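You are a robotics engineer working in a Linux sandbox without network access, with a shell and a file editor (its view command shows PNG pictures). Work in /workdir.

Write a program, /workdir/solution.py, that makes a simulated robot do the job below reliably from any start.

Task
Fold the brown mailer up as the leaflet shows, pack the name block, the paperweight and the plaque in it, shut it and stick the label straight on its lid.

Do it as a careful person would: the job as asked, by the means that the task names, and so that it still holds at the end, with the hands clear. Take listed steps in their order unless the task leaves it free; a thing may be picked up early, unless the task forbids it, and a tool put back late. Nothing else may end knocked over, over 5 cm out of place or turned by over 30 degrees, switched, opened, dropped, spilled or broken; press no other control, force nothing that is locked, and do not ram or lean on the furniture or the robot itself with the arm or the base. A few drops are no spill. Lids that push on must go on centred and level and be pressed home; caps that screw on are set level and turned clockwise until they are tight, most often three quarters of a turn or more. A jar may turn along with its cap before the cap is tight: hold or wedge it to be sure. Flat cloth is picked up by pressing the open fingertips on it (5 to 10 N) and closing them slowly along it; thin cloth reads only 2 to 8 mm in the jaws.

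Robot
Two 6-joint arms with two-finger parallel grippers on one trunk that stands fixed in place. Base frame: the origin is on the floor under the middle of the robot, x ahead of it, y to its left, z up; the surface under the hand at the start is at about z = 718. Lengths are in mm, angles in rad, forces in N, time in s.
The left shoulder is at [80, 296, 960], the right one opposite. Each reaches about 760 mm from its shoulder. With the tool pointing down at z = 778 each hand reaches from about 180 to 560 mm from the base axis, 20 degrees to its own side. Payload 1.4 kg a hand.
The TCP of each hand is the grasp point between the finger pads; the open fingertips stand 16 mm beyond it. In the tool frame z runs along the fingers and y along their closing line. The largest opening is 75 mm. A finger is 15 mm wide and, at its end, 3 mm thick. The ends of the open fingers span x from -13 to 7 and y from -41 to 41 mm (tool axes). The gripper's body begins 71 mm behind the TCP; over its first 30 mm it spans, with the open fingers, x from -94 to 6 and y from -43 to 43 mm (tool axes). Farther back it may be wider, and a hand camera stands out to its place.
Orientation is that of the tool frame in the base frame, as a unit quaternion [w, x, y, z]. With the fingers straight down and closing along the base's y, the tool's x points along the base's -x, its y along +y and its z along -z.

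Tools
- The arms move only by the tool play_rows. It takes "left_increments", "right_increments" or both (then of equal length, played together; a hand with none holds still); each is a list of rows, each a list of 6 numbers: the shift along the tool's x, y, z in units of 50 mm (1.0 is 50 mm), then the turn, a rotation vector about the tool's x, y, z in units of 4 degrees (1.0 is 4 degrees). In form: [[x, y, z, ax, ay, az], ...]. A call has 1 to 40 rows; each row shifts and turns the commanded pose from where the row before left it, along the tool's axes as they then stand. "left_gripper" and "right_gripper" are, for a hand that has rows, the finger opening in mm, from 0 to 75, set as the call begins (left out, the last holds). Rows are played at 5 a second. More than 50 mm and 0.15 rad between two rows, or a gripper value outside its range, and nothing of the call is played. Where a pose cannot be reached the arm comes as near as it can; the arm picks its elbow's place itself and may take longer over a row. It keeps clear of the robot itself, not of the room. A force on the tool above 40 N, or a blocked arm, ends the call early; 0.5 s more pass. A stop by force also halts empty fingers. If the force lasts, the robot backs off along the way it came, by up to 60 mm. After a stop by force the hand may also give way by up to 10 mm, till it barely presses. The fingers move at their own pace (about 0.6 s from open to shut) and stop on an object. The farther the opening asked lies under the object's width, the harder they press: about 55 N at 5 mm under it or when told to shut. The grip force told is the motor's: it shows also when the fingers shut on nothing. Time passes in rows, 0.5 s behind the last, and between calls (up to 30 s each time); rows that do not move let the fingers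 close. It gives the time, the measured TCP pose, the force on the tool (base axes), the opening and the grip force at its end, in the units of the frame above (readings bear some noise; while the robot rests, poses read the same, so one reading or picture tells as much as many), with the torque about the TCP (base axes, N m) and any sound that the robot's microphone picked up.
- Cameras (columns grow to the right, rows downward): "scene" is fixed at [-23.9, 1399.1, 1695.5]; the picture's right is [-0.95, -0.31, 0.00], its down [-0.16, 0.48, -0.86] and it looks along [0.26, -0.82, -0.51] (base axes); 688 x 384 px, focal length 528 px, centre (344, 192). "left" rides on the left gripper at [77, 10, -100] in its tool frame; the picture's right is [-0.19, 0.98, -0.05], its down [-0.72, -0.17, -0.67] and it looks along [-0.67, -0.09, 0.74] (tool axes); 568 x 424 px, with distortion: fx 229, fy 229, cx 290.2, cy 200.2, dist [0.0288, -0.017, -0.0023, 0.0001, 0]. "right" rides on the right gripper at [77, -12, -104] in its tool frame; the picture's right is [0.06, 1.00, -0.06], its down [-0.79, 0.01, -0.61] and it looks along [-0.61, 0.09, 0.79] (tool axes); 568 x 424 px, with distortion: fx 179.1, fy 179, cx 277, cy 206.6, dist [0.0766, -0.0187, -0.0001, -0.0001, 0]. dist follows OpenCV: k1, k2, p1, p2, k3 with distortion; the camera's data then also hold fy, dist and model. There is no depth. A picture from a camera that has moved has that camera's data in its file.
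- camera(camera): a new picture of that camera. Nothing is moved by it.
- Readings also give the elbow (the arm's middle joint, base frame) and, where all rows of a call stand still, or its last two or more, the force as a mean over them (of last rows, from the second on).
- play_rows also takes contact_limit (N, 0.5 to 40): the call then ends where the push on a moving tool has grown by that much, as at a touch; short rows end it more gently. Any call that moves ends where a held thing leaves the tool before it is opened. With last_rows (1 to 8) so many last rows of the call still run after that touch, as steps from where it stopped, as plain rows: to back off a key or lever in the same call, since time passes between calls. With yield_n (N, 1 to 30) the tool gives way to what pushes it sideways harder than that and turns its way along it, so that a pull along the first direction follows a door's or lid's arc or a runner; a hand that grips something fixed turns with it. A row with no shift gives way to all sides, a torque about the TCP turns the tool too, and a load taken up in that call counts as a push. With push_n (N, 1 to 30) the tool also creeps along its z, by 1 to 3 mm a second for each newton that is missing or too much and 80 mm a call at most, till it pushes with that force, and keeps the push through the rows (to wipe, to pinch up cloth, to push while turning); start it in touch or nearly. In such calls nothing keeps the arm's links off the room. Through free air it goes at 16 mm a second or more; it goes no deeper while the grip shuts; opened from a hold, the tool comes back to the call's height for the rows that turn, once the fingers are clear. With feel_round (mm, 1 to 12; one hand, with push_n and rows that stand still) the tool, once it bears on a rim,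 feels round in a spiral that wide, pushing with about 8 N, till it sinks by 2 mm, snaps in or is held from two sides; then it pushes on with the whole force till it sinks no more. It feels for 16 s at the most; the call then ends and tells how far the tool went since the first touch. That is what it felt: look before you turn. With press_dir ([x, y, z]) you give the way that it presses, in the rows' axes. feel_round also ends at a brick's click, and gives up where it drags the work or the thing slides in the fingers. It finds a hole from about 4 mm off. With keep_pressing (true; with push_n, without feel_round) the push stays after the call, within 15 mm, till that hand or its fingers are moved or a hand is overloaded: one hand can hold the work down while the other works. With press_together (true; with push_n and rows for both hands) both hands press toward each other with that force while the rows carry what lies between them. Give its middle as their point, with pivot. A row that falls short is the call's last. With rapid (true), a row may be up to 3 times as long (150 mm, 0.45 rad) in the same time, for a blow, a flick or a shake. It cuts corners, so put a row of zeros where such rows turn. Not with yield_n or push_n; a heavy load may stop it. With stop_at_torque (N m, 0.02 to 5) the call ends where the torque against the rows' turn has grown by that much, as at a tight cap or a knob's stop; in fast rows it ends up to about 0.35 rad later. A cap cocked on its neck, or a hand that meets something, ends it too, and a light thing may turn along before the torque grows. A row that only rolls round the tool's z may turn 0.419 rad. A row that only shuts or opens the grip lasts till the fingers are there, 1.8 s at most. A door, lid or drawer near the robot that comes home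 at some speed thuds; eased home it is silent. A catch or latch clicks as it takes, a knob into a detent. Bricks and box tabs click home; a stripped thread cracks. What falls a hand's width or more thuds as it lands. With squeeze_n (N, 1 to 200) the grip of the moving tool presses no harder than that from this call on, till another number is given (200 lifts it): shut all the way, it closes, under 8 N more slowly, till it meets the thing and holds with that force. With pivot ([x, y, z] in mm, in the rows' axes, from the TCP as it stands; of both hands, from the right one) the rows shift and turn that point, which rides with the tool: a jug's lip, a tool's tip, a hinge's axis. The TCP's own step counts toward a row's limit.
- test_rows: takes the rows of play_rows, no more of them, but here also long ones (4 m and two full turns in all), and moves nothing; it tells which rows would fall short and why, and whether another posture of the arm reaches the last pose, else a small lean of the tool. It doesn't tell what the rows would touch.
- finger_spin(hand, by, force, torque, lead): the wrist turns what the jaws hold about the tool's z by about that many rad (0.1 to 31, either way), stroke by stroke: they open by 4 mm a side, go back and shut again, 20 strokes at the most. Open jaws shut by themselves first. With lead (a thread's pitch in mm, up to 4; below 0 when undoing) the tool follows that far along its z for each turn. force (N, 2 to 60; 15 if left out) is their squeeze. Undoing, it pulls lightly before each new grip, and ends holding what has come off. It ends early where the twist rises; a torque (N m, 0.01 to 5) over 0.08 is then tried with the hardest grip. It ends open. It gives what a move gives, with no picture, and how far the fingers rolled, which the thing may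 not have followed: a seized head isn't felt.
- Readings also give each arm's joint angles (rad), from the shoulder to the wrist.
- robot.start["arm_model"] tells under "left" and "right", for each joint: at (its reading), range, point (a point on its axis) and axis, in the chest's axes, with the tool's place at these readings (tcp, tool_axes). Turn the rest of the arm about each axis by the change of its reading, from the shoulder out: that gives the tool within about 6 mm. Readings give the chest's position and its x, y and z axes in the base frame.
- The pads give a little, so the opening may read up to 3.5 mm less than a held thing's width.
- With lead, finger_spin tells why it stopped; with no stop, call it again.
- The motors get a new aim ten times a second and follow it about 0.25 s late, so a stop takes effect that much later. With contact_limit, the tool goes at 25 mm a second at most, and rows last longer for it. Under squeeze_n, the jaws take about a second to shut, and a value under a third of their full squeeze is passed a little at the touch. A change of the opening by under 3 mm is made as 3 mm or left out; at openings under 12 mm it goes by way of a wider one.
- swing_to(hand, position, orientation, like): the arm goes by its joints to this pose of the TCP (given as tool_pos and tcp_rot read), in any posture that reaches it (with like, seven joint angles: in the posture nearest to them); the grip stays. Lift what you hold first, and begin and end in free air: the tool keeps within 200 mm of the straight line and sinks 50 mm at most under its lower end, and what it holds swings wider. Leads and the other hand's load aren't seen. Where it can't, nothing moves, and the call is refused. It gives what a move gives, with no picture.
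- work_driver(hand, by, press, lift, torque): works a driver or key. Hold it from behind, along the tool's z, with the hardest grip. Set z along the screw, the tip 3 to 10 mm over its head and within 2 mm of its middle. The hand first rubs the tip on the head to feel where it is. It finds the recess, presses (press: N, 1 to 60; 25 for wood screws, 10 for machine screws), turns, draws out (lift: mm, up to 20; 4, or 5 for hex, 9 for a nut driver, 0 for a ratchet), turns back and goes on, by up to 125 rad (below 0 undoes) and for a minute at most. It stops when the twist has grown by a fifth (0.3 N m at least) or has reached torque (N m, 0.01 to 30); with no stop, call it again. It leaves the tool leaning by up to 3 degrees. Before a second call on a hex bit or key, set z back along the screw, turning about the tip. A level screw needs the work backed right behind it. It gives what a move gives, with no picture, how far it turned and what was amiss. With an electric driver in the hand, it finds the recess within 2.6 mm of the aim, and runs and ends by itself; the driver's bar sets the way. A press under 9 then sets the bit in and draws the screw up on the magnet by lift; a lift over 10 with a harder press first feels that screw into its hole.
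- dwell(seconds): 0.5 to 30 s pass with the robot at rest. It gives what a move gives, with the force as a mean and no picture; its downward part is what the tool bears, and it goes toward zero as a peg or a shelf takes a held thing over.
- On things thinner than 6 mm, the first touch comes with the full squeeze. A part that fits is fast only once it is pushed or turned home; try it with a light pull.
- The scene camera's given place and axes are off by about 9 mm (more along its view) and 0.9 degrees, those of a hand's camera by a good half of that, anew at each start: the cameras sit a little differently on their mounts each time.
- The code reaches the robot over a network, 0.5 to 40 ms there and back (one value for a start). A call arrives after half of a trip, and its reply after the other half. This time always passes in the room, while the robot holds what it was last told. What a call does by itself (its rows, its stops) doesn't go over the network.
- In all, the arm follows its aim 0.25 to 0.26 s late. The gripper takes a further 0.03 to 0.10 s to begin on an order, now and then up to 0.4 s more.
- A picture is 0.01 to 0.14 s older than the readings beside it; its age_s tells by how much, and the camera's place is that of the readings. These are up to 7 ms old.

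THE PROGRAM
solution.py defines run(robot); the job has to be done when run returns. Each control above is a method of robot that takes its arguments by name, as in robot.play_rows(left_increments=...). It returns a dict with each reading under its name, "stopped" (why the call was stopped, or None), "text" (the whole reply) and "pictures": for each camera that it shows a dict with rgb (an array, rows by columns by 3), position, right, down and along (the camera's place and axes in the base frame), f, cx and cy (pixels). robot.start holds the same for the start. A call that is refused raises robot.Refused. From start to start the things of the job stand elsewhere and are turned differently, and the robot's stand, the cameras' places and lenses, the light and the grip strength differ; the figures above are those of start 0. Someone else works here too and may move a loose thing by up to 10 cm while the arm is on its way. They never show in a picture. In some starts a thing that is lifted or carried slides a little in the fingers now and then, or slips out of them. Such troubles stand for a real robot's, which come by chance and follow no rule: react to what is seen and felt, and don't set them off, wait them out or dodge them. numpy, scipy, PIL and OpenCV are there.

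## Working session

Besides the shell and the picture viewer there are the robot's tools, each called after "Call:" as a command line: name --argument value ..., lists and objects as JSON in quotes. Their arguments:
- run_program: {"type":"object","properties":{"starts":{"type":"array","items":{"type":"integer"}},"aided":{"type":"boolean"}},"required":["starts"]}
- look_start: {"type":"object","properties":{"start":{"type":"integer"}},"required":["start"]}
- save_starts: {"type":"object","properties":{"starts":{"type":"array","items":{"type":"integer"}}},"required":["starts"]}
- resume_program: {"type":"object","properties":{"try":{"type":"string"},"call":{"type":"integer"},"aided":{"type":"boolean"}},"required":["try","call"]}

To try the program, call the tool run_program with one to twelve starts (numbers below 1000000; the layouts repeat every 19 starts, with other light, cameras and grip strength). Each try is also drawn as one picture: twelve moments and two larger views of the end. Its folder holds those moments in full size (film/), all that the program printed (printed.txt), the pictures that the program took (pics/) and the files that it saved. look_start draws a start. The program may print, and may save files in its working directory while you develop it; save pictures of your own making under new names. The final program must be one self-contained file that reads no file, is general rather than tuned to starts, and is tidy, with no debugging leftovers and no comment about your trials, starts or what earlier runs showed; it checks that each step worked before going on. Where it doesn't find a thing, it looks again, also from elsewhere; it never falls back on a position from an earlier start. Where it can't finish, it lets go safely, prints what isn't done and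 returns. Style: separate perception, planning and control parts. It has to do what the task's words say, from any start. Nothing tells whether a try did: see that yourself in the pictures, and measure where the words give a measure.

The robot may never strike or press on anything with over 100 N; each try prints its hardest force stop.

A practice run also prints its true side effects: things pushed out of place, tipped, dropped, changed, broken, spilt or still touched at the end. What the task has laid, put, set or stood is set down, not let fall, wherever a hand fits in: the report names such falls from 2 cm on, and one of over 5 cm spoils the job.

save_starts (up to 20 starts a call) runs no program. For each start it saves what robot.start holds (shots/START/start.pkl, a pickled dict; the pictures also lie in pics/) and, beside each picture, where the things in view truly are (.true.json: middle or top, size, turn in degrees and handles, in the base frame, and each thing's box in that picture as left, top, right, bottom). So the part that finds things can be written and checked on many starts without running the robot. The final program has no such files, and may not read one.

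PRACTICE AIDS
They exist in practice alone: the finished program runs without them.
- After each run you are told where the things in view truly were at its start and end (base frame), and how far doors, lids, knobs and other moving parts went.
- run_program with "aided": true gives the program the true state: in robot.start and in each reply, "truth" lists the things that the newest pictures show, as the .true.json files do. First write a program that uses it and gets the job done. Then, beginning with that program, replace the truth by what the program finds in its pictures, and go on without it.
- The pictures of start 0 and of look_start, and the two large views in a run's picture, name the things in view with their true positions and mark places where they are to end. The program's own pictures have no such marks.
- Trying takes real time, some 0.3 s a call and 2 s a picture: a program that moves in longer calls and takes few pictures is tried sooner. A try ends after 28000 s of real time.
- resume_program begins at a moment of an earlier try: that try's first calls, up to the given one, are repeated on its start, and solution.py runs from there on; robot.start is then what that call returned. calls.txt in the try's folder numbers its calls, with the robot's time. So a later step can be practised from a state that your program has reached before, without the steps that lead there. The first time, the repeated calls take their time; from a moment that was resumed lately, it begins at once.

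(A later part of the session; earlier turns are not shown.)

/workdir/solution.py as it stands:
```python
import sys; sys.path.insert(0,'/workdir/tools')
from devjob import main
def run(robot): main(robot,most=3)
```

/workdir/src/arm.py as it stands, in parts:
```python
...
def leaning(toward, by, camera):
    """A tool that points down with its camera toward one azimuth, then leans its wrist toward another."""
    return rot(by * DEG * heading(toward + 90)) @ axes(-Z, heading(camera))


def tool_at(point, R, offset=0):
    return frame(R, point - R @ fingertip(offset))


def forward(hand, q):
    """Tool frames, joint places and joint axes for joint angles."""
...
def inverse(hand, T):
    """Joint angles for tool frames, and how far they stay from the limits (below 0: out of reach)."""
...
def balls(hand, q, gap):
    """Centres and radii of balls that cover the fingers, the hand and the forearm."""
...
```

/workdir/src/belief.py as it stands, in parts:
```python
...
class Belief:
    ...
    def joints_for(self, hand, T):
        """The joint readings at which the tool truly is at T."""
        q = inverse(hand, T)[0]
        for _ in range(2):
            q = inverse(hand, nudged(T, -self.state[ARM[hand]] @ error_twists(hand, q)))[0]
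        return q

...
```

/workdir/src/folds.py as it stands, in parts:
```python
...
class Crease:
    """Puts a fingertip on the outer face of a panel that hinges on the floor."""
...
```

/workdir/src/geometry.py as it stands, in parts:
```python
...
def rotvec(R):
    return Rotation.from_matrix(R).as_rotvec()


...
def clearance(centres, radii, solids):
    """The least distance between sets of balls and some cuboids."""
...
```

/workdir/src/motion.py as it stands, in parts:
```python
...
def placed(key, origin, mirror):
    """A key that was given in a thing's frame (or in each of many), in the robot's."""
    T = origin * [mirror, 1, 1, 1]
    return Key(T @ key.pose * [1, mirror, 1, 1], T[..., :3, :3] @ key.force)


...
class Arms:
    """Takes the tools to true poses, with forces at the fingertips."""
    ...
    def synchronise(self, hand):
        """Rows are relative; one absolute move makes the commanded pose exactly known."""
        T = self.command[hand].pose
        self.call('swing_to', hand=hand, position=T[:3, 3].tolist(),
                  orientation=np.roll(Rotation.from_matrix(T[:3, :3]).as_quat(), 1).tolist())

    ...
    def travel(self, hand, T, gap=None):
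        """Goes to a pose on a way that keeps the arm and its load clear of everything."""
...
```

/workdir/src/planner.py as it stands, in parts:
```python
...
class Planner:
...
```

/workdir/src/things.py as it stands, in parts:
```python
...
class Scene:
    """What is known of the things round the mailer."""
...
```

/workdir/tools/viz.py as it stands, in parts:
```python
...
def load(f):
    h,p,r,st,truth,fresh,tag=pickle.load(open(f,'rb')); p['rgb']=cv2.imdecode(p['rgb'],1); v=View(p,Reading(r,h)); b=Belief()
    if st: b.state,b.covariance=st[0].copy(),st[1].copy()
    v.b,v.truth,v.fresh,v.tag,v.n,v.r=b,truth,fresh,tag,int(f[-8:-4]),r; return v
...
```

Call:
run_program --starts '[38,46]' --aided true

```text
start 38: the program ran to its end; ended at 235 s after 94 calls; force stops 1, the hardest at 44 N; side effects: none; picture: runs/083_start38/film.png
truly, at the start (base frame, mm): brown mailer middle [348.0, 55.0, 719.0], turned -104.0 degrees; name block middle [279.0, 279.0, 727.0], turned -32.0 degrees; brown mailer inside top [352.0, 54.0, 721.0], turned -104.0 degrees; paperweight middle [506.0, 215.0, 726.0], turned 172.0 degrees; plaque middle [595.0, 267.0, 726.0], turned -151.0 degrees; label middle [557.0, -175.0, 793.0], turned -118.0 degrees; brown mailer right outer wall middle [319.0, -58.0, 719.0], turned to -0.0 degrees (shut 90.0, open 0.0); brown mailer right wall top middle [312.0, -88.0, 719.0], turned to 0.0 degrees (shut 90.0, open 0.0); brown mailer right inner wall middle [304.0, -117.0, 719.0], turned to 0.0 degrees (shut 90.0, open 0.0); brown mailer right back ear middle [398.0, -70.0, 719.0], turned to 0.0 degrees (shut 90.0, open 0.0); brown mailer right front ear middle [244.0, -30.0, 719.0], turned to -0.0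 degrees (shut 90.0, open 0.0); brown mailer back wall middle [427.0, 35.0, 719.0], turned to -0.0 degrees (shut 90.0, open 0.0); brown mailer front wall middle [270.0, 75.0, 719.0], turned to 0.0 degrees (shut 90.0, open 0.0); brown mailer right lid wing middle [480.0, -79.0, 719.0], turned to 0.0 degrees (shut 90.0, open 0.0); brown mailer left front ear middle [298.0, 179.0, 719.0], turned to -0.0 degrees (shut 90.0, open 0.0); brown mailer left wall top middle [384.0, 197.0, 719.0], turned to 0.0 degrees (shut 90.0, open 0.0)
truly, at the end (base frame, mm): brown mailer middle [347.0, 57.0, 719.0], turned -104.0 degrees; name block middle [279.0, 279.0, 727.0], turned -32.0 degrees; brown mailer inside top [351.0, 56.0, 721.0], turned -104.0 degrees; paperweight middle [506.0, 215.0, 726.0], turned 172.0 degrees; plaque middle [595.0, 267.0, 726.0], turned -151.0 degrees; label middle [557.0, -175.0, 793.0], turned -118.0 degrees; brown mailer left front ear middle [297.0, 181.0, 723.0], turned to 0.0 degrees (shut 90.0, open 0.0); brown mailer left inner wall middle [391.0, 228.0, 720.0], turned to -0.0 degrees (shut 90.0, open 0.0); brown mailer left wall top middle [383.0, 199.0, 720.0], turned to -0.0 degrees (shut 90.0, open 0.0); brown mailer left outer wall middle [376.0, 169.0, 719.0], turned to 0.2 degrees (shut 90.0, open 0.0); brown mailer right inner wall middle [303.0, -115.0, 719.0], turned to -0.0 degrees (shut 90.0, open 0.0); brown mailer right wall top middle [311.0, -86.0, 719.0], turned to 0.0 degrees (shut 90.0, open 0.0); brown mailer front wall middle [269.0, 76.0, 723.0], turned to 8.4 degrees (shut 90.0, open 0.0); brown mailer left back ear middle [451.0, 142.0, 719.0], turned to 0.0 degrees (shut 90.0, open 0.0); brown mailer right outer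 wall middle [318.0, -56.0, 719.0], turned to 0.0 degrees (shut 90.0, open 0.0); brown mailer right back ear middle [398.0, -68.0, 719.0], turned to 0.1 degrees (shut 90.0, open 0.0)
truly, parts that move: brown mailer right outer wall turns from 90 (shut) to 0 (open) degrees: -0 at the start, -0 to -0 on the way, 0 at the end; brown mailer right wall top turns from 90 (shut) to 0 (open) degrees: 0 at the start, 0 to 0 on the way, 0 at the end; brown mailer right inner wall turns from 90 (shut) to 0 (open) degrees: 0 at the start, 0 to 0 on the way, -0 at the end; brown mailer right back ear turns from 90 (shut) to 0 (open) degrees: 0 at the start, 0 to 0.1 on the way, 0.1 at the end; brown mailer right front ear turns from 90 (shut) to 0 (open) degrees: -0 at the start, -0 to 0.1 on the way, 0.1 at the end; brown mailer back wall turns from 90 (shut) to 0 (open) degrees: -0 at the start, -0 to -0 on the way, 0 at the end; brown mailer front wall turns from 90 (shut) to 0 (open) degrees: 0 at the start, 0 to 28.5 on the way, 8.4 at the end; brown mailer right lid wing turns from 90 (shut) to 0 (open) degrees: 0 at the start, 0 to 0 on the way, 0 at the end

start 46: the program ran to its end; ended at 336 s after 126 calls; force stops 0; side effects: none; picture: runs/083_start46/film.png
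truly, at the start (base frame, mm): brown mailer middle [458.0, 58.0, 726.0], turned 168.0 degrees; name block middle [267.0, 302.0, 733.0], turned 65.0 degrees; brown mailer inside top [457.0, 54.0, 727.0], turned 168.0 degrees; paperweight middle [361.0, 422.0, 732.0], turned -68.0 degrees; plaque middle [478.0, 274.0, 732.0], turned -171.0 degrees; label middle [549.0, -261.0, 800.0], turned -78.0 degrees; brown mailer right back ear middle [335.0, 2.0, 726.0], turned to 0.0 degrees (shut 90.0, open 0.0); brown mailer right lid wing middle [330.0, -80.0, 726.0], turned to 0.0 degrees (shut 90.0, open 0.0); brown mailer right front ear middle [368.0, 158.0, 726.0], turned to -0.0 degrees (shut 90.0, open 0.0); brown mailer right inner wall middle [284.0, 94.0, 726.0], turned to 0.0 degrees (shut 90.0, open 0.0); brown mailer right wall top middle [314.0, 88.0, 726.0], turned to 0.0 degrees (shut 90.0, open 0.0); brown mailer right outer wall middle [344.0, 82.0, 726.0], turned to -0.0 degrees (shut 90.0, open 0.0); brown mailer front wall middle [474.0, 137.0, 726.0], turned to 0.0 degrees (shut 90.0, open 0.0); brown mailer lid middle [425.0, -99.0, 726.0], turned to -0.0 degrees (shut 90.0, open 0.0); brown mailer back wall middle [441.0, -21.0, 726.0], turned to -0.0 degrees (shut 90.0, open 0.0); brown mailer tuck flap middle [410.0, -173.0, 726.0], turned to -0.0 degrees (shut 90.0, open 0.0)
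truly, at the end (base frame, mm): brown mailer middle [454.0, 66.0, 726.0], turned 167.0 degrees; name block middle [267.0, 302.0, 733.0], turned 65.0 degrees; brown mailer inside top [453.0, 63.0, 727.0], turned 167.0 degrees; paperweight middle [361.0, 422.0, 732.0], turned -68.0 degrees; plaque middle [478.0, 274.0, 732.0], turned -171.0 degrees; label middle [549.0, -261.0, 800.0], turned -78.0 degrees; brown mailer right front ear middle [365.0, 166.0, 736.0], turned to -0.1 degrees (shut 90.0, open 0.0); brown mailer right inner wall middle [281.0, 105.0, 727.0], turned to 0.4 degrees (shut 90.0, open 0.0); brown mailer right wall top middle [311.0, 98.0, 726.0], turned to 0.3 degrees (shut 90.0, open 0.0); brown mailer right outer wall middle [341.0, 92.0, 726.0], turned to 0.5 degrees (shut 90.0, open 0.0); brown mailer front wall middle [471.0, 143.0, 736.0], turned to 22.8 degrees (shut 90.0, open 0.0); brown mailer tuck flap middle [436.0, -17.0, 870.0], turned to -1.2 degrees (shut 90.0, open 0.0); brown mailer right lid wing middle [338.0, -7.0, 796.0], turned to -1.2 degrees (shut 90.0, open 0.0); label feeder middle [591.0, -252.0, 762.0], turned -78.0 degrees; brown mailer lid middle [433.0, -28.0, 796.0], turned to 79.7 degrees (shut 90.0, open 0.0); brown mailer right back ear middle [332.0, 14.0, 735.0], turned to -0.0 degrees (shut 90.0, open 0.0)
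truly, parts that move: brown mailer right back ear turns from 90 (shut) to 0 (open) degrees: 0 at the start, 0 to 0 on the way, -0 at the end; brown mailer right lid wing turns from 90 (shut) to 0 (open) degrees: 0 at the start, -3.5 to 0 on the way, -1.2 at the end; brown mailer right front ear turns from 90 (shut) to 0 (open) degrees: -0 at the start, -0.1 to -0 on the way, -0.1 at the end; brown mailer right inner wall turns from 90 (shut) to 0 (open) degrees: 0 at the start, 0 to 0.4 on the way, 0.4 at the end; brown mailer right wall top turns from 90 (shut) to 0 (open) degrees: 0 at the start, 0 to 0.3 on the way, 0.3 at the end; brown mailer right outer wall turns from 90 (shut) to 0 (open) degrees: -0 at the start, -0 to 0.5 on the way, 0.5 at the end; brown mailer front wall turns from 90 (shut) to 0 (open) degrees: 0 at the start, 0 to 56.4 on the way, 22.8 at the end; brown mailer lid turns from 90 (shut) to 0 (open) degrees: -0 at the start, -0 to 136.8 on the way, 79.7 at the end
```

```bash
cd /workdir; for s in 38 46; do cat runs/083_start$s/log.txt | cut -c1-220; done; sed -n '/^4[5-9] /,$p' runs/083_start38/fine.txt | head -50
```

```text
survey 44 [348,55,-104] [352,54,-104] feeder [560,-170,-114] nam[283,277,147]e[-2,-2,-1] pla[600,266,33]e[0,2,4] pap[507,215,27]e[-4,2,0]
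STEP 1 pry the front wall up @ 44
fold 44 l-1 pry_front[30] r2 + r-1 pin[22] r1
glance 46 r None err[0,0,0,0]
glance 49 l None err[0,0,0,0]
glance 55 l None err[0,-1,0,0] f-8
> 56 stops so far: 1, the hardest at 44 N
> 56 stopped in row 5 (left hand): the force on the tool passed its limit at 44 N (the readings are from after the stop); the commanded pose is now the measured one
> 57 stops so far: 1, the hardest at 44 N
> 58 stops so far: 1, the hardest at 44 N
> 59 stops so far: 1, the hardest at 44 N
> 60 stops so far: 1, the hardest at 44 N
!! 60 a move ended early (stopped in row 5 (left hand): the force on the tool passed its limit at 44 N (the readings are from after the stop); the commanded pose is now the measured one) @ fold:79 pry_front:110 pry:94
> 61 stops so far: 1, the hardest at 44 N
> 62 stops so far: 1, the hardest at 44 N
> 63 stops so far: 1, the hardest at 44 N
> 65 stops so far: 1, the hardest at 44 N
= 66 t158 [347,55,-104] f8
fold 66 l-1 pry_front[30] r2 + r-1 pin[22] r2
> 67 stops so far: 1, the hardest at 44 N
> 68 stops so far: 1, the hardest at 44 N
glance 69 r None err[0,0,0,0]
> 70 stops so far: 1, the hardest at 44 N
> 71 left hand out of reach, approached as far as the arm can: row 29 (row 29: the arm would meet the robot's body; short by 4.0 mm and 0.017 rad)
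> 71 stops so far: 1, the hardest at 44 N
> 72 stops so far: 1, the hardest at 44 N
> 73 stops so far: 1, the hardest at 44 N
!! 73 a move ended early (out of reach) @ fold:79 pry_front:110 pry:92 reach:145 travel:125
> 74 stops so far: 1, the hardest at 44 N
> 75 stops so far: 1, the hardest at 44 N
> 76 stops so far: 1, the hardest at 44 N
> 78 stops so far: 1, the hardest at 44 N
= 79 t189 [347,57,-104]
fold 79 l-1 pry_front[30] r2 + r-1 pin[22] r1
> 80 stops so far: 1, the hardest at 44 N
> 81 stops so far: 1, the hardest at 44 N
glance 82 r None err[0,0,0,0]
> 83 stops so far: 1, the hardest at 44 N
> 84 left hand out of reach, approached as far as the arm can: row 29 (row 29: the arm would meet the robot's body; short by 3.0 mm and 0.017 rad)
> 84 stops so far: 1, the hardest at 44 N
> 85 stops so far: 1, the hardest at 44 N
> 86 stops so far: 1, the hardest at 44 N
!! 86 a move ended early (out of reach) @ fold:79 pry_front:110 pry:92 reach:145 travel:125
> 87 stops so far: 1, the hardest at 44 N
> 88 stops so far: 1, the hardest at 44 N
> 89 stops so far: 1, the hardest at 44 N
> 91 stops so far: 1, the hardest at 44 N
= 92 t223 [347,57,-104]
!! 92 could not pry the front wall up: a move ended early (out of reach) @ complete:46
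> 93 stops so far: 1, the hardest at 44 N
> 94 stops so far: 1, the hardest at 44 N
END 1 !60 a move ended early (stopped in row 5 (le !73 a move ended early (out of reach) !86 a move ended early (out of reach) !92 could not pry the front wall up: a move STOP could not pry the front wall up: a move ende
survey 44 [458,58,168] [449,63,169] feeder [540,-254,-78] nam[256,301,60]e[2,-4,-6] pla[467,277,6]e[1,-3,-4] pap[349,421,12]e[3,-5,0]
STEP 1 pry the front wall up @ 44
fold 44 l+1 pry_front[0] r0 + r+1 pin[22] r0
glance 46 r None err[0,0,0,0]
glance 49 l None err[0,0,0,0]
glance 55 l None err[0,0,0,0] f-6
= 67 t158 [458,58,168] f25
STEP 2 fold the back wall @ 67
fold 67 r+1 fold_back[0] r0 + l+1 pin[18] r0
glance 70 l None err[0,0,0,0]
glance 73 r None err[0,0,0,0]
= 90 t221 [457,59,168] b18 l82
fold 90 r+1 fold_back[15] r1 + l+1 pin[18] r0
glance 93 l None err[-1,0,0,0]
glance 96 r None err[-1,0,0,0]
= 107 t273 [457,59,168]
fold 107 r+1 fold_back[0] r0 + l+1 pin[18] r1
glance 110 l None err[0,0,0,0]
glance 113 r None err[0,0,0,0]
= 124 t325 [454,66,167] f23 l80
!! 124 could not fold the back wall: it does not stay as it should @ complete:46
END 1 2 !124 could not fold the back wall: it does no STOP could not fold the back wall: it does not stay as it should [454,66,167] f23 b20 l80 nam[235,-188,7,-102,0] pla[23,-208,6,22,0] pap[171,-326,6,125,0] lab[-166,29
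45 pl  r[-38,30,32] d[2,0,1] F[6,-6,1] g0
47 pl  r[-37,30,-4] d[3,0,-5] F[2,-1,26] g0
48 pl  l[-39,-96,31] d[1,1,1] F[0,-2,1] g40
50 pl  l[-41,-96,3] d[0,-1,2] F[-4,0,19] g40
51 pl  l[-43,-82,4] d[-2,7,1] F[0,-15,2] g41 r[-36,23,-5] d[4,-6,-6] F[2,7,27] g0
52 pl  l[-42,-75,31] d[-2,6,1] F[-1,-14,-2] g41 r[-37,22,-4] d[3,-7,-6] F[0,11,27] g0 f28
53 pl  l[-40,-99,16] d[0,2,-1] F[1,3,-2] g40 r[-38,28,-4] d[2,-1,-5] F[0,3,28] g0 f8
54 pl  l[-40,-97,37] d[0,1,1] F[0,3,-2] g40
56 pl  l[-41,-96,7] d[0,-1,3] F[-4,-4,9] g40
57 pl  l[-41,-96,7] d[0,0,0] F[-4,-3,9] g40
58 pl  l[-57,-105,65] d[-1,-1,-2] F[1,0,-4] g40
59 pl  r[-54,21,25] d[-13,-10,24] F[2,-2,-1] g0
60 pl  r[-38,34,88] d[-7,-6,25] F[-2,0,-1] g0
61 sw 
62 sw 
63 pl  l[-44,-50,102] d[1,1,0] F[-1,-2,1] g75
65 pl  r[82,15,196] d[-1,2,-1] F[-4,3,1] g75
67 pl  l[-271,-153,289] d[0,-2,0] F[1,-1,-3] g75
68 pl  r[-41,31,34] d[-1,1,2] F[4,-3,1] g0
70 pl  r[-35,27,-4] d[6,-3,-6] F[3,0,27] g0
71 pl  l[-41,-96,36] d[-1,2,1] F[0,0,0] g40
72 pl  r[-42,29,5] d[-3,-2,4] F[-3,2,1] g0 y57
73 pl  r[-18,37,56] d[1,-1,-2] F[-4,3,-2] g0
74 sw 
75 sw 
76 pl  l[-34,-32,126] d[-1,0,0] F[-1,-1,-1] g75
78 pl  r[118,-11,171] d[0,0,1] F[-2,3,0] g75
80 pl  l[-269,-152,289] d[0,-2,0] F[0,-1,-2] g75
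81 pl  r[-39,30,32] d[1,0,1] F[-2,2,0] g0
83 pl  r[-38,30,-4] d[2,-1,-5] F[2,-1,26] g0
84 pl  l[-40,-96,36] d[0,1,2] F[0,-1,2] g40
85 pl  r[-43,29,3] d[-3,-1,2] F[-3,3,2] g0
86 pl  r[-30,38,64] d[0,-2,1] F[-3,1,-2] g0
87 sw 
88 sw 
89 pl  l[-43,-50,103] d[1,2,1] F[-1,0,-2] g75
91 pl  r[82,14,197] d[-1,1,0] F[-3,3,2] g75
93 pl  l[-270,-152,288] d[-1,-2,0] F[0,1,0] g75
94 pl  r[416,24,288] d[-1,-1,0] F[-1,-2,-3] g75
```

```bash
cd /workdir; sed -n 1,51p dev/acts.py | cut -c1-260; sed -n '/^7[0-9] /,/^90 /p' runs/083_start46/fine.txt | head -20
```

```text
from ctl import *
import io,contextlib
Z=np.array([0,0,1.])
def quiet(f,*a):
    with contextlib.redirect_stdout(io.StringIO()): return f(*a)
def other(h): return 'left' if h=='right' else 'right'
def G(h,g): return {h[0]+'g':g}
class Crease:
    """frame at a crease: u outward, z up"""
    def __init__(s,M,name,shift,roll,gap=28):
        _,c,d,_=PAN[name]; u=np.r_[d,0.]; t=np.cross(Z,u); o=np.r_[c,0.]; o=o+abs(t)*(shift-abs(t)@o)
        s.H=M@frame(np.column_stack([u,t,Z]),o); s.roll=roll; s.gap=gap
    def key(s,f,r,a,push=0,lift=0,dz=0,du=0,down=0):
        e=np.array([np.cos(f*DEG),0,np.sin(f*DEG)]); n=np.array([-e[2],0,e[0]])
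        T=hand(r*e-1.5*n+[du,0,dz],lean(0,a),[0,s.roll,0],s.at())
        return s.H@T,s.H[:3,:3]@(lift*n-push*e-down*Z)
    def at(s): return [1,s.roll*(s.gap/2 if s.gap else -2.5),16]
    def where(s,c,h):
        p=apply(inv(s.H)@c.pose(h),s.at()); return 'f%.0f r%.1f z%.1f'%(np.degrees(np.arctan2(p[2]+1.5,p[0])),np.hypot(p[0],p[2]),p[2])
def pin_keys(M,p,z,x,f=22):
    K=lambda h:M@hand([p[0],p[1],h],z,x)
    return [K(40),K(6),K(1.3),(K(1.3),-f*Z)]
def now(c,n): return c.truth[n]['now'] if n in c.truth else np.nan
def duo(c,h,keys,pin,share=.5,**kw):
    """the pinning hand takes up a share of the sideways force"""
    return c.go(**{h:keys,other(h):[(pin[0],pin[1]-share*k[1]*[1,1,0]) for k in keys]},**kw)
def flick(c,h,C,name,R,f1,pre,load,pin,a=7,late=None):
    """friction lift of a flat edge"""
    down=2+pre*.35
    duo(c,h,[C.key(0,R,a,dz=20,du=10),C.key(0,R,a,dz=7,du=9),C.key(0,R,a,dz=1.5,du=8),C.key(0,R,a,du=7,down=2.5),C.key(0,R,a,pre*.5,down=4),C.key(0,R,a,pre,down=down)],pin,**G(h,C.gap),hold=1); w0=C.where(c,h)
    F0=C.H[:3,:3].T@c.r[h+'_ft_force']
    duo(c,h,[C.key(f,R,a,np.interp(f,[3,12],[pre,late or pre]),load*min(1,f/15)) for f in np.r_[0,1,2.5,np.linspace(0,f1,9)[1:]]],pin); w1=C.where(c,h); f=now(c,name)
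    F1=C.H[:3,:3].T@c.r[h+'_ft_force']
    duo(c,h,[C.key(f1,R+4,a),C.key(0,R+8,a,dz=R*np.sin(f1*DEG))],pin)
    print(name,w0,F0.round(0),'|',w1,F1.round(0),'lift',f,'rest',now(c,name)); return now(c,name)
def world(c,skip=()):
    M=c.e.box(); B=BODY+[block(M,[-900,-900,-100],[900,900,-1.5])]+panel_blocks(M,c.e.angles(),skip)
    for t in c.__dict__.setdefault('things',{}).values(): B.append(t)
    return B
def transit(c,h,key,gap=None):
    T=key[0] if isinstance(key,tuple) else key; o=other(h); B=world(c); g0=c.r[h+'_finger_gap']; g=g0 if gap is None else gap
    ob=balls(o,inverse(o,c.pose(o))[0],c.r[o+'_finger_gap'])
    def room(Q):
        b=balls(h,Q,g); return np.minimum(clearance(*b,B),apart(b,ob)-10)
    q1,m=inverse(h,T)
    if m<0: print('   transit: out of reach',h,m,q1.round(2).tolist())
    path=route(h,inverse(h,c.goal[h][0])[0],q1,room)
    if path is None: raise RuntimeError('no route')
    s=np.r_[0,np.cumsum(np.linalg.norm(np.diff(path,axis=0)*SPAN,axis=1))]; u=np.linspace(0,s[-1],int(s[-1]/20)+2)[1:]
    Q=np.stack([np.interp(u,s,np.array(path)[:,i]) for i in range(6)],1)
    c.go(**{h:list(forward(h,Q)[0])},**G(h,g),step=45,turn=.11)
71 pl  l[8,-39,-3] d[-2,-1,-4] F[-4,-1,18] g0
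72 pl  r[10,251,35] d[0,0,0] F[0,0,2] g40
74 pl  r[9,250,5] d[0,2,0] F[3,2,11] g40
75 pl  l[8,-36,-3] d[-2,2,-4] F[0,-3,18] g0 r[8,239,6] d[-2,-3,1] F[3,7,5] g40
76 pl  l[8,-37,-3] d[-2,1,-4] F[-1,-1,17] g0 r[9,198,123] d[-1,-1,-2] F[1,4,-1] g40 b14 l27 t6
77 pl  l[8,-38,-3] d[-2,0,-4] F[-1,0,19] g0 r[12,251,59] d[2,2,-1] F[1,-1,1] g40 b0 l6 t0
78 pl  r[7,280,27] d[-3,1,0] F[-1,0,1] g0
79 pl  r[9,235,19] d[-1,0,-3] F[-3,2,-3] g0 b3 l12
80 pl  r[8,16,35] d[-2,0,3] F[4,8,8] g0 b47 l136 t-5
81 dw  rw-2 lw-2
82 pl  r[10,170,59] d[0,1,-2] F[-3,-1,-3] g0 b17 l82 t-1
83 pl  r[10,170,59] d[0,1,-2] F[-3,-1,-2] g0
84 pl  r[9,192,115] d[-1,-1,0] F[-1,-1,0] g0
85 pl  l[7,-34,3] d[-1,3,1] F[-2,-1,0] g0
86 pl  l[9,-59,54] d[0,2,0] F[0,1,-1] g0
87 pl  l[59,-24,195] d[0,-1,-2] F[-5,1,1] g75
89 pl  r[62,121,102] d[-1,1,0] F[-2,-1,0] g75
91 pl  r[92,446,281] d[1,2,0] F[1,-2,-3] g75
92 pl  l[9,-38,30] d[-1,0,-1] F[4,1,2] g0
94 pl  l[8,-38,-4] d[-1,0,-5] F[0,1,19] g0
```

```bash
cd /workdir; grep -l "'back'" runs/*/solution.py | tr '\n' ' '; grep -n "def .*back" -A14 dev/acts.py | cut -c1-260 | head -40
```

```text
runs/030_start8/solution.py runs/031_start8/solution.py runs/035_start8/solution.py runs/036_start8/solution.py runs/037_start8/solution.py runs/038_start8/solution.py runs/039_start8/solution.py runs/041_start8/solution.py runs/042_start8/solution.py runs/043_start8/solution.py runs/049_start8/solution.py runs/059_start8/solution.py runs/067_start8/solution.py runs/068_start8/solution.py 
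```

```bash
cd /workdir; for r in 038 039 041 042 043; do echo "== $r"; sed -n '3,$p' runs/${r}_start8/solution.py | cut -c1-250; done; cut -c1-170 runs/043_start8/printed.txt | head -40
```

```text
== 038
def run(robot):
    c=Ctl.load(robot,'022_start8/cal'); M=c.e.box(); X=[1,0,0]
    C=Crease(M,'back',10,-1,40); pin=pin_keys(M,[10,-40],lean(-90,55),X,22)
    c.go(left=pin[0],right=C.key(0,215,7,dz=50),lg=0,rg=40)
    R=207;a=10
    c.go(left=pin,right=[C.key(0,R,a,dz=20,du=7),C.key(0,R,a,dz=7,du=6),C.key(0,R,a,dz=1.5,du=5),C.key(0,R,a,du=4,down=3),C.key(0,R,a,5,down=4),C.key(0,R,a,7,down=5)],hold=1)
    K=lambda f:C.key(f,R-5*(f/35)**2,a+max(0,f-4),6,min(1.2,f/15))
    c.go(right=[K(f) for f in (1,2,4,8,12,16,20,24,28,32,35)]); c.say('lift')
    c.go(right=[K(f) for f in (30,25,20,15,12)]+[C.key(12,R+12,20)]); c.say('rest')
    if now(c,'lid')<1: return
    C=Crease(M,'back',10,-1,0)
    c.go(right=[C.key(0,222,50,dz=30),C.key(0,218,50,dz=12),C.key(0,215,50,dz=6),C.key(0,203,50,dz=6),C.key(2,195,50,3,dz=6)],rg=0); c.say('under')
    la=lambda f:np.interp(f,[60,140],[52,10])
    for fr in ([(10,190),(20,185),(30,175)],[(40,150),(50,110),(60,80),(70,66)],[(80,64),(90,62),(100,60),(110,60)],[(120,60),(130,60),(140,60)],[(148,60)]):
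        c.go(right=[C.key(f,r,la(f),lift=240/r) for f,r in fr],step=15); c.say('f%d'%fr[-1][0])
        if now(c,'back')<8: return
    c.call('dwell',seconds=8)
    c.go(right=[C.key(f,60,la(f)) for f in range(140,59,-20)]+[C.key(30,130,52)]); c.say('off')
    c.go(left=pin[::-1]); c.mark('back')
    M=sync(c); C=Crease(M,'front',45,1,40); pin=pin_keys(M,[15,15],lean(0,15),X,28)
    c.go(left=C.key(0,100,20,dz=80),right=[M@hand([40,150,230],lean(45,40),X),M@hand([40,15,225],lean(0,35),X),up(pin[0],60)],lg=40)
    c.go(right=pin); c.say('pin')
    flick(c,'left',C,'front',54,28,12,3); c.mark('flick')
== 039
def run(robot):
    c=Ctl.load(robot,'022_start8/cal'); M=c.e.box(); X=[1,0,0]; c.goal={h:(c.pose(h),0*Z) for h in HANDS}
    C=Crease(M,'front',40,1,40); pin=pin_keys(M,[40,30],lean(90,20),X,28)
    transit(c,'right',pin[0],0); transit(c,'left',C.key(0,60,7,dz=30),40)
    c.go(right=pin)
    for i in range(3):
        if flick(c,'left',C,'front',54,30,12,3)>2.5: break
    R=54;a=18
    c.go(left=[C.key(0,R,a,dz=8,du=7),C.key(0,R,a,dz=1.5,du=5),C.key(0,R,a,du=4,down=2),C.key(0,R,a,9,down=3)]+[C.key(f,R,a+f/4,9-f/10,3.5) for f in range(5,61,5)]); c.say('f60','left')
    c.go(left=[C.key(f,R,33) for f in (50,40,30,20)]+[C.key(20,R+15,33)],right=pin[::-1]); c.say('off','left')
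    M=sync(c)
    C=Crease(M,'back',10,-1,40); pin=pin_keys(M,[10,-38],lean(-90,52),X,22)
    transit(c,'right',C.key(0,215,7,dz=30),40); transit(c,'left',pin[0],0)
    R=207;a=10
    c.go(left=pin,right=[C.key(0,R,a,dz=20,du=7),C.key(0,R,a,dz=7,du=6),C.key(0,R,a,dz=1.5,du=5),C.key(0,R,a,du=4,down=3),C.key(0,R,a,5,down=4),C.key(0,R,a,7,down=5)],hold=1)
    K=lambda f:C.key(f,R-5*(f/35)**2,a+max(0,f-4),6-f/25,min(1.2,f/15))
    c.go(right=[K(f) for f in (1,2,4,8,12,16,20,24,28,32,36,39)]); c.say('lift','right')
    c.go(right=[K(f) for f in (35,30,25,20,15,12)]+[C.key(12,R+12,20)]); c.say('rest','right')
    if now(c,'lid')<1: return
    C=Crease(M,'back',10,-1,0)
    c.go(right=[C.key(0,222,50,dz=30),C.key(0,218,50,dz=12),C.key(0,213,50,dz=4),C.key(0,203,50,1,dz=4),C.key(2,195,50,3,dz=4),C.key(8,180,55,2)],rg=0); c.say('under','right')
    la=lambda f:np.interp(f,[70,140],[55,10])
    for fr in ([(20,180),(30,180)],[(40,180),(50,180),(60,175),(70,160)],[(80,120),(90,80),(100,62),(110,55)],[(120,52),(130,52),(140,52),(143,52)]):
        c.go(right=[C.key(f,r,la(f),lift=240/r) for f,r in fr],step=20); c.say('f%d'%fr[-1][0],'right')
        if now(c,'back')<8: return
    c.call('dwell',seconds=10)
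    c.go(right=[C.key(f,55,la(f)) for f in range(140,59,-20)]+[C.key(30,130,52)]); c.say('off','right')
    c.go(left=pin[::-1]); c.mark('back')
    M=sync(c); C=Crease(M,'front',40,1,0); pin=pin_keys(M,[40,12],lean(0,20),X,18); f0=now(c,'front')
    transit(c,'left',C.key(0,85,50,dz=25),0); transit(c,'right',pin[0],0)
    c.go(right=pin,left=C.key(f0-8,62,50)); c.say('pin')
    la=lambda f:np.interp(f,[70,140],[50,40])
    c.go(left=[C.key(f,45,la(f),lift=5) for f in np.linspace(f0,144,14)]); c.say('f140')
    c.call('dwell',seconds=10)
    c.go(left=[C.key(f,45,la(f)) for f in range(140,59,-20)]+[C.key(40,80,50)]); c.go(right=pin[::-1]); c.say('off'); c.mark('front')
== 041
def run(robot):
    c=Ctl.load(robot,'022_start8/cal'); M=c.e.box(); X=[1,0,0]; c.goal={h:(c.pose(h),0*Z) for h in HANDS}
    C=Crease(M,'front',40,1,40); pin=pin_keys(M,[40,30],lean(90,20),X,22)
    transit(c,'right',pin[0],0); transit(c,'left',C.key(0,60,7,dz=30),40)
    c.go(right=pin)
    for i in range(3):
        if flick(c,'left',C,'front',54,30,14,4,pin[-1])>2.5: break
    R=54;a=18
    c.go(left=[C.key(0,R,a,dz=8,du=7),C.key(0,R,a,dz=1.5,du=5),C.key(0,R,a,du=4,down=2),C.key(0,R,a,9,down=3)]+[C.key(f,R,a+f/4,9-f/10,3.5) for f in range(5,61,5)]); c.say('f60','left')
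    c.go(left=[C.key(f,R,33) for f in (50,40,30,20)]+[C.key(20,R+15,33)],right=pin[::-1]); c.say('off','left')
    M=sync(c)
    C=Crease(M,'back',10,-1,40); pin=pin_keys(M,[10,-38],lean(-90,52),X,18)
    transit(c,'right',C.key(0,215,7,dz=30),40); transit(c,'left',pin[0],0)
    R=207;a=10
    c.go(left=pin,right=[C.key(0,R,a,dz=20,du=7),C.key(0,R,a,dz=7,du=6),C.key(0,R,a,dz=1.5,du=5),C.key(0,R,a,du=4,down=3),C.key(0,R,a,5,down=4),C.key(0,R,a,7,down=4)],hold=1)
    K=lambda f:C.key(f,R-5*(f/35)**2,a+max(0,f-4),7-f/20,min(1.2,f/15))
    duo(c,'right',[K(f) for f in (1,2,4,8,12,16,20,24,28,32,36,39)],pin[-1]); c.say('lift','right')
    duo(c,'right',[K(f) for f in (35,30,25,20,15,12)]+[C.key(12,R+12,20)],pin[-1]); c.say('rest','right')
    if now(c,'lid')<1: return
    C=Crease(M,'back',10,-1,0)
    c.go(right=[C.key(0,222,50,dz=30),C.key(0,218,50,dz=12),C.key(0,213,50,dz=4),C.key(0,203,50,1,dz=4),C.key(2,195,50,3,dz=4),C.key(8,180,55,2)],rg=0); c.say('under','right')
    la=lambda f:np.interp(f,[70,140],[55,10])
    for fr in ([(20,180),(30,180)],[(40,180),(50,180),(60,175),(70,160)],[(80,120),(90,80),(100,62),(110,55)],[(120,52),(130,52),(140,52),(143,52)]):
        c.go(right=[C.key(f,r,la(f),lift=240/r) for f,r in fr],step=20); c.say('f%d'%fr[-1][0],'right')
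        if now(c,'back')<8: return
    c.call('dwell',seconds=10)
    c.go(right=[C.key(f,55,la(f)) for f in range(140,59,-20)]+[C.key(30,130,52)]); c.say('off','right')
    c.go(left=pin[::-1]); c.mark('back')
    M=sync(c); C=Crease(M,'front',40,1,0); pin=pin_keys(M,[40,12],lean(0,20),X,18); f0=now(c,'front')
    transit(c,'left',C.key(0,85,50,dz=25),0); transit(c,'right',pin[0],0)
    c.go(right=pin,left=C.key(f0-8,62,50)); c.say('pin')
    la=lambda f:np.interp(f,[70,140],[50,40])
    c.go(left=[C.key(f,45,la(f),lift=5) for f in np.linspace(f0,144,14)]); c.say('f140')
    c.call('dwell',seconds=10)
    c.go(left=[C.key(f,45,la(f)) for f in range(140,59,-20)]+[C.key(40,80,50)]); c.go(right=pin[::-1]); c.say('off'); c.mark('front')
== 042
def run(robot):
    c=Ctl.load(robot,'022_start8/cal'); M=c.e.box(); X=[1,0,0]; c.goal={h:(c.pose(h),0*Z) for h in HANDS}
    C=Crease(M,'front',40,1,40); pin=pin_keys(M,[40,30],lean(90,20),X,22)
    transit(c,'right',pin[0],0); transit(c,'left',C.key(0,60,7,dz=30),40)
    c.go(right=pin)
    for i in range(3):
        if flick(c,'left',C,'front',54,30,14,4,pin[-1])>2.5: break
    R=54;a=18
    c.go(left=[C.key(0,R,a,dz=8,du=7),C.key(0,R,a,dz=1.5,du=5),C.key(0,R,a,du=4,down=2),C.key(0,R,a,9,down=3)]+[C.key(f,R,a+f/4,9-f/10,3.5) for f in range(5,61,5)]); c.say('f60','left')
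    c.go(left=[C.key(f,R,33) for f in (50,40,30,20)]+[C.key(20,R+15,33)],right=pin[::-1]); c.say('off','left')
    M=sync(c)
    C=Crease(M,'back',10,-1,40); pin=pin_keys(M,[10,-38],lean(-90,52),X,18)
    transit(c,'right',C.key(0,215,7,dz=30),40); transit(c,'left',pin[0],0)
    R=207;a=20
    c.go(left=pin,right=[C.key(0,R,a,dz=20,du=7),C.key(0,R,a,dz=7,du=6),C.key(0,R,a,dz=1.5,du=5),C.key(0,R,a,du=4,down=3),C.key(0,R,a,5,down=4),C.key(0,R,a,7,down=4)],hold=1)
    K=lambda f:C.key(f,R-5*(f/35)**2,a,7-f/30,min(1.2,f/15))
    c.mark('edge')
    for fs in [(1,2,4,8,12,16,20),(24,),(28,),(32,)]: duo(c,'right',[K(f) for f in fs],pin[-1]); c.say('lift','right')
    duo(c,'right',[K(36)],pin[-1]); c.say('lift','right')
    duo(c,'right',[K(f) for f in (35,30,25,20,15,12)]+[C.key(12,R+12,20)],pin[-1]); c.say('rest','right')
    if now(c,'lid')<1: return
    C=Crease(M,'back',10,-1,0)
    c.go(right=[C.key(0,222,50,dz=30),C.key(0,218,50,dz=12),C.key(0,213,50,dz=4),C.key(0,203,50,1,dz=4),C.key(2,195,50,3,dz=4),C.key(8,180,55,2)],rg=0); c.say('under','right')
    la=lambda f:np.interp(f,[70,140],[55,10])
    for fr in ([(20,180),(30,180)],[(40,180),(50,180),(60,175),(70,160)],[(80,120),(90,80),(100,62),(110,55)],[(120,52),(130,52),(140,52),(143,52)]):
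        c.go(right=[C.key(f,r,la(f),lift=240/r) for f,r in fr],step=20); c.say('f%d'%fr[-1][0],'right')
        if now(c,'back')<8: return
    c.call('dwell',seconds=10)
    c.go(right=[C.key(f,55,la(f)) for f in range(140,59,-20)]+[C.key(30,130,52)]); c.say('off','right')
    c.go(left=pin[::-1]); c.mark('back')
    M=sync(c); C=Crease(M,'front',40,1,0); pin=pin_keys(M,[40,12],lean(0,20),X,18); f0=now(c,'front')
    transit(c,'left',C.key(0,85,50,dz=25),0); transit(c,'right',pin[0],0)
    c.go(right=pin,left=C.key(f0-8,62,50)); c.say('pin')
    la=lambda f:np.interp(f,[70,140],[50,40])
    c.go(left=[C.key(f,45,la(f),lift=5) for f in np.linspace(f0,144,14)]); c.say('f140')
    c.call('dwell',seconds=10)
    c.go(left=[C.key(f,45,la(f)) for f in range(140,59,-20)]+[C.key(40,80,50)]); c.go(right=pin[::-1]); c.say('off'); c.mark('front')
== 043
def run(robot):
    c=Ctl.load(robot,'042_start8/edge'); M=c.e.box(); X=[1,0,0]
    C=Crease(M,'back',10,-1,40); pin=pin_keys(M,[10,-38],lean(-90,52),X,18); R=207;a=20
    K=lambda f:C.key(f,R-5*(f/35)**2,a,7-f/30,min(1.2,f/15))
    c.mark('edge')
    for fs in [(1,2,4,8,12,16,20,24,28,31)]: duo(c,'right',[K(f) for f in fs],pin[-1]); c.say('lift','right')
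    duo(c,'right',[K(f) for f in (25,20,15,12)]+[C.key(12,R+12,20)],pin[-1]); c.say('rest','right')
    if now(c,'lid')<1: return
    C=Crease(M,'back',10,-1,0)
    c.go(right=[C.key(0,222,50,dz=30),C.key(0,218,50,dz=12),C.key(0,213,50,dz=4),C.key(0,203,50,1,dz=4),C.key(2,195,50,3,dz=4),C.key(8,180,55,2)],rg=0); c.say('under','right')
    la=lambda f:np.interp(f,[70,140],[55,28])
    for fr in ([(20,180),(30,180)],[(40,180),(50,180),(60,175),(70,160)],[(80,120),(90,80),(100,62),(110,55)],[(120,52),(130,52),(140,52),(143,52)]):
        c.go(right=[C.key(f,r,la(f),lift=240/r) for f,r in fr],step=20); c.say('f%d'%fr[-1][0],'right')
        if now(c,'back')<8: return
    c.go(left=pin[2:0:-1])
    for y,z in [(-38,40),(-50,90),(-55,120),(-40,150),(-20,170)]:
        c.go(left=M@hand([10,y,z],lean(-90,60),X)); c.say('unbend')
    c.call('dwell',seconds=4)
    c.go(left=M@hand([10,-120,120],lean(-90,60),X)); c.say('unbent')
    c.go(right=[C.key(f,55,la(f)) for f in range(140,59,-20)]+[C.key(30,130,52)]); c.say('off','right')
    c.mark('back')
    M=sync(c); C=Crease(M,'front',40,1,0); pin=pin_keys(M,[40,18],lean(0,20),X,14); f0=now(c,'front')
    transit(c,'left',C.key(0,85,50,dz=25),0); transit(c,'right',pin[0],0)
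    c.go(right=pin,left=C.key(f0-8,62,50)); c.say('pin')
    la=lambda f:np.interp(f,[70,140],[50,40])
    c.go(left=[C.key(f,45,la(f),lift=5) for f in np.linspace(f0,144,14)]); c.say('f140')
    c.call('dwell',seconds=10)
    c.go(left=[C.key(f,45,la(f)) for f in range(140,59,-20)]+[C.key(40,80,50)]); c.go(right=pin[::-1]); c.say('off'); c.mark('front')
MARK edge 26
27 lift: r[7.9 207.3 111.1] d[2.1 2.3 -0.9] F[-0 3 -0] g40 box[-0 -0 0] 168 t0 front=17 tuck=5 lid=21 back=14
28 rest: r[13.3 248.5 52.4] d[-3.3 0.7 -1.5] F[-4 -1 -2] g40 box[-0 -0 0] 168 t0 front=17 lid=3
29 under: r[10 245.6 6.5] d[-0 -12.2 15] F[3 14 2] g0 box[1 -8 0] 169 t0 front=17 lid=5
30 f30: r[9.7 213.3 82.6] d[0.3 -1.7 4.1] F[2 2 -2] g0 box[1 -8 0] 169 t0 tuck=3 front=17 lid=18 back=14
31 f70: r[9.6 110.6 147.2] d[0.4 0.4 0.5] F[4 4 0] g0 box[1 -8 0] 169 t0 tuck=2 front=17 lid=21 back=52
32 f110: r[9.8 36 53.6] d[0.2 2 -3] F[3 6 1] g0 box[1 -8 0] 169 t0 front=17 back=99 lid=11
33 f143: r[9.5 6.5 36.8] d[0.5 8.6 -5.5] F[3 4 5] g0 box[1 -8 0] 169 t0 front=17 back=136 lid=11 tuck=1 bearR=-2 bearL=-2
35 unbend: l[12.1 -39.8 41.3] d[-2.1 1.8 -1.3] F[3 1 1] g0 r[9.7 6.6 36.3] d[0.3 8.4 -5] F[4 4 6] g0 box[1 -8 0] 169 t0 lid=3 back=136 front=17 bearR=-3 bearL=-3
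36 unbend: l[11.4 -50.4 89] d[-1.4 0.4 1] F[2 1 -1] g0 r[9.7 6.6 36.3] d[0.3 8.4 -5] F[2 4 5] g0 box[1 -8 0] 169 t0 back=136 lid=-2 tuck=-2 front=17 bearR=-3 bearL=-3
37 unbend: l[10.5 -57.8 118.6] d[-0.5 2.8 1.4] F[-0 -1 -3] g0 r[9.7 6.6 36.4] d[0.3 8.4 -5.1] F[2 5 6] g0 box[1 -9 0] 169 t0 tuck=-1 back=136 lid=-9 bearR=-3 front=17 bea
38 unbend: l[11.8 -41.8 146.3] d[-1.8 1.8 3.7] F[-5 -4 -2] g0 r[9.7 6.6 36.5] d[0.3 8.4 -5.2] F[2 4 8] g0 box[1 -9 0] 169 t0 tuck=-1 back=136 lid=-22 bearR=-3 front=17 be
39 unbend: l[9.5 -22.6 165.8] d[0.5 2.6 4.2] F[-4 -3 -1] g0 r[9.7 6.7 36.6] d[0.3 8.3 -5.3] F[1 4 8] g0 box[1 -9 0] 169 t0 tuck=-2 back=136 lid=-33 bearR=-3 front=17 bear
41 unbent: l[4.8 -124.7 117.5] d[5.2 4.7 2.5] F[7 4 0] g0 r[9.3 7.8 35.2] d[0.7 7.3 -3.9] F[2 3 5] g0 box[1 -9 0] 169 t0 back=136 lid=-15 tuck=-1 bearR=-3 front=17 bearL=
42 off: r[11.7 169.1 59.5] d[-1.7 -0.7 2.2] F[-2 -0 -2] g0 box[1 -23 0] 169 t0 lid=-15 front=17 tuck=-1 back=77 bearR=-1 bearL=-1
MARK back 42
45 pin: l[37.1 -117 6.6] d[2.9 0.4 -0.3] F[-3 -2 -1] g0 r[40.8 18.1 0.5] d[-0.8 -0.1 0.8] F[2 2 20] g0 box[-0 -0 0] 169 t0 back=77 front=17 bearR=-1 lid=-15
46 f140: l[40.8 -20.8 26.8] d[-0.8 0.9 -0.7] F[-2 -8 9] g0 r[40.6 18.5 0.3] d[-0.6 -0.5 1] F[1 1 20] g0 box[-0 -0 0] 169 t0 front=140 back=77 fearR=-8 bearR=-1 lid=-15 fe
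49 off: l[40.6 -118.1 46.5] d[-0.6 0.7 1.9] F[-3 -1 -1] g0 r[38.1 19.2 37.5] d[1.9 -1.2 2.5] F[0 -0 -2] g0 box[-0 -0 0] 169 t0 back=77 bearR=-1 front=84 lid=-15 bearL=-1
MARK front 49
```

```bash
cd /workdir; export OMP_NUM_THREADS=1; cat >> tools/t_plan.py <<'E'
def at_step(f):
    st,cov,scv,av,n,D0,tr,k=pickle.load(open('/workdir/runs/'+f+'.pkl','rb')); b=Belief(); b.state,b.covariance=st,cov; sc=Scene(b); vars(sc).update(scv); return Planner(sc)
E
cat > /tmp/t2.py <<'E'
import sys; sys.path.insert(0,'/workdir/tools')
from t_plan import *
P=at_step('083_start38/at44'); b=P.belief
cr=Crease('front',40,1,30)
for le,ab in((7,30),(7,0),(18,30),(18,0)):
    T=placed(cr.key(0,63,le,40,above=ab),b.box,-1).pose; q,m=inverse('left',T); c,r=balls('left',q,40); d=clearance(c[:,None],r[:,None],TRUNK); print(q.round(2).tolist(),m,d.min(),d.argmin(),c[d.argmin()],b.joints_for('left',T).round(2).tolist())
E
python /tmp/t2.py; grep -n "^BODY" -A1 dev/*.py | cut -c1-300; sed -n '56p;71p' runs/083_start38/calls.txt | cut -c1-400; ls runs/083_start38/film
```

```text
[-0.57, 0.24, 2.59, 0.02, 0.46, 1.22] 0.46317912572105824 48.43156012014924 13 [220.4 100.4 848.5] [-0.58, 0.25, 2.58, 0.03, 0.44, 1.2]
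[-0.57, 0.39, 2.6, -0.14, 0.46, 1.22] 0.4464426602315159 47.63227842630948 16 [232.6 119.  842. ] [-0.58, 0.4, 2.6, -0.14, 0.44, 1.2]
[-0.62, 0.16, 2.78, -0.28, 0.38, 1.19] 0.27033530533549 26.188960101324447 16 [210.1 124.7 866.9] [-0.64, 0.17, 2.78, -0.28, 0.36, 1.17]
[-0.62, 0.35, 2.79, -0.49, 0.38, 1.19] 0.2564818070672903 25.143809575201317 16 [210.1 124.7 836.9] [-0.64, 0.37, 2.79, -0.49, 0.36, 1.17]
dev/kin.py:38:BODY=[block(np.eye(4),[-200,-432,790],[160,432,862]),block(np.eye(4),[0,-360,860],[120,-240,1000]),block(np.eye(4),[0,240,860],[120,360,1000])]
dev/kin.py-39-def panel_blocks(M,ang,skip=()):
56 143.2 s play_rows
71 176.5 s play_rows
00_0s.png
01_16s.png
02_39s.png
03_51s.png
04_75s.png
05_90s.png
06_112s.png
07_131s.png
08_159s.png
09_178s.png
10_212s.png
11_235s.png
```

View /workdir/runs/083_start38/film.png

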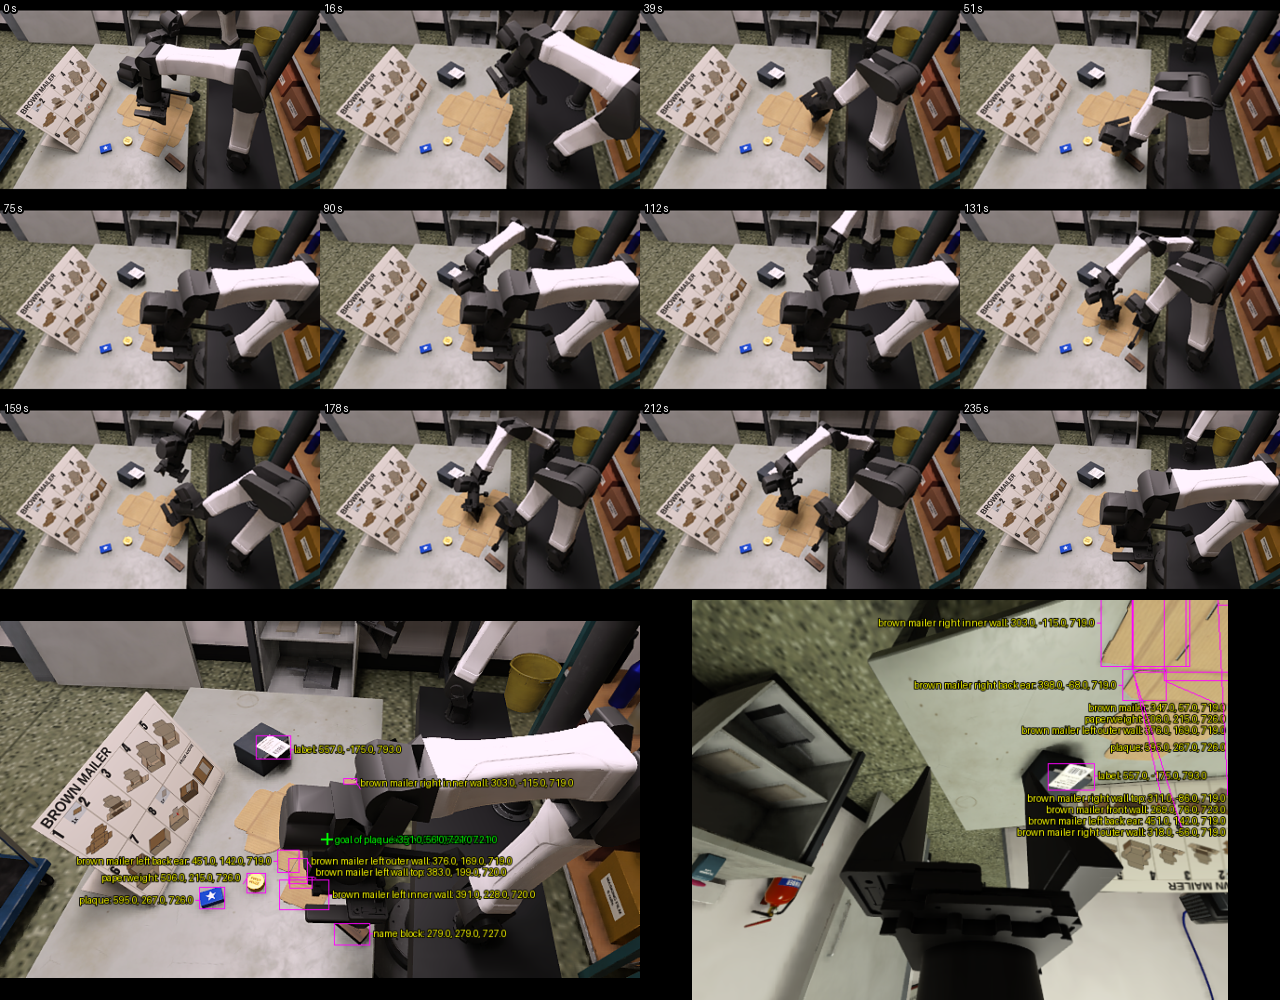

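```bash
cd /workdir; cat > solution.py <<'E'
import sys,pickle; sys.path.insert(0,'/workdir/src')
from hands import *
def run(robot):
    rng=np.random.default_rng(0); out=[]
    b=Belief(); arms=Arms(robot,b,Scene(b).obstacles)
    for h in HANDS: arms.synchronise(h)
    for h in HANDS:
        arms.travel(OTHER[h],forward(OTHER[h],np.array([1.*SIDE[OTHER[h]], -.25, 1.85, 1.3, 0, 0]))[0],40); arms.travel(h,forward(h,np.array([-.3*SIDE[h], -.1, 1.9, 1.2, 0, 0]))[0],40)
        T=np.array([tool_at(rng.uniform((120,-50,720),(330,520,880))*[1,SIDE[h],1],leaning(rng.uniform(0,360),rng.uniform(0,55),rng.uniform(0,360))) for _ in range(12000)])
        q,m=inverse(h,T); c=clearance(*balls(h,q,40),TRUNK); ok=np.flatnonzero((m>.08)&(c>-5)&(c<60))[:300]
        for i in ok:
            mv=inv(arms.command[h].pose)@T[i]
            try: t=robot.test_rows(**{h+'_increments':[np.r_[mv[:3,3]/50,rotvec(mv[:3,:3])/(4*DEG)].tolist()]})['text']
            except robot.Refused as e: t=str(e)
            out.append((h,q[i],t))
    pickle.dump(out,open('body.pkl','wb'))
E
```

```text
(no output)
```

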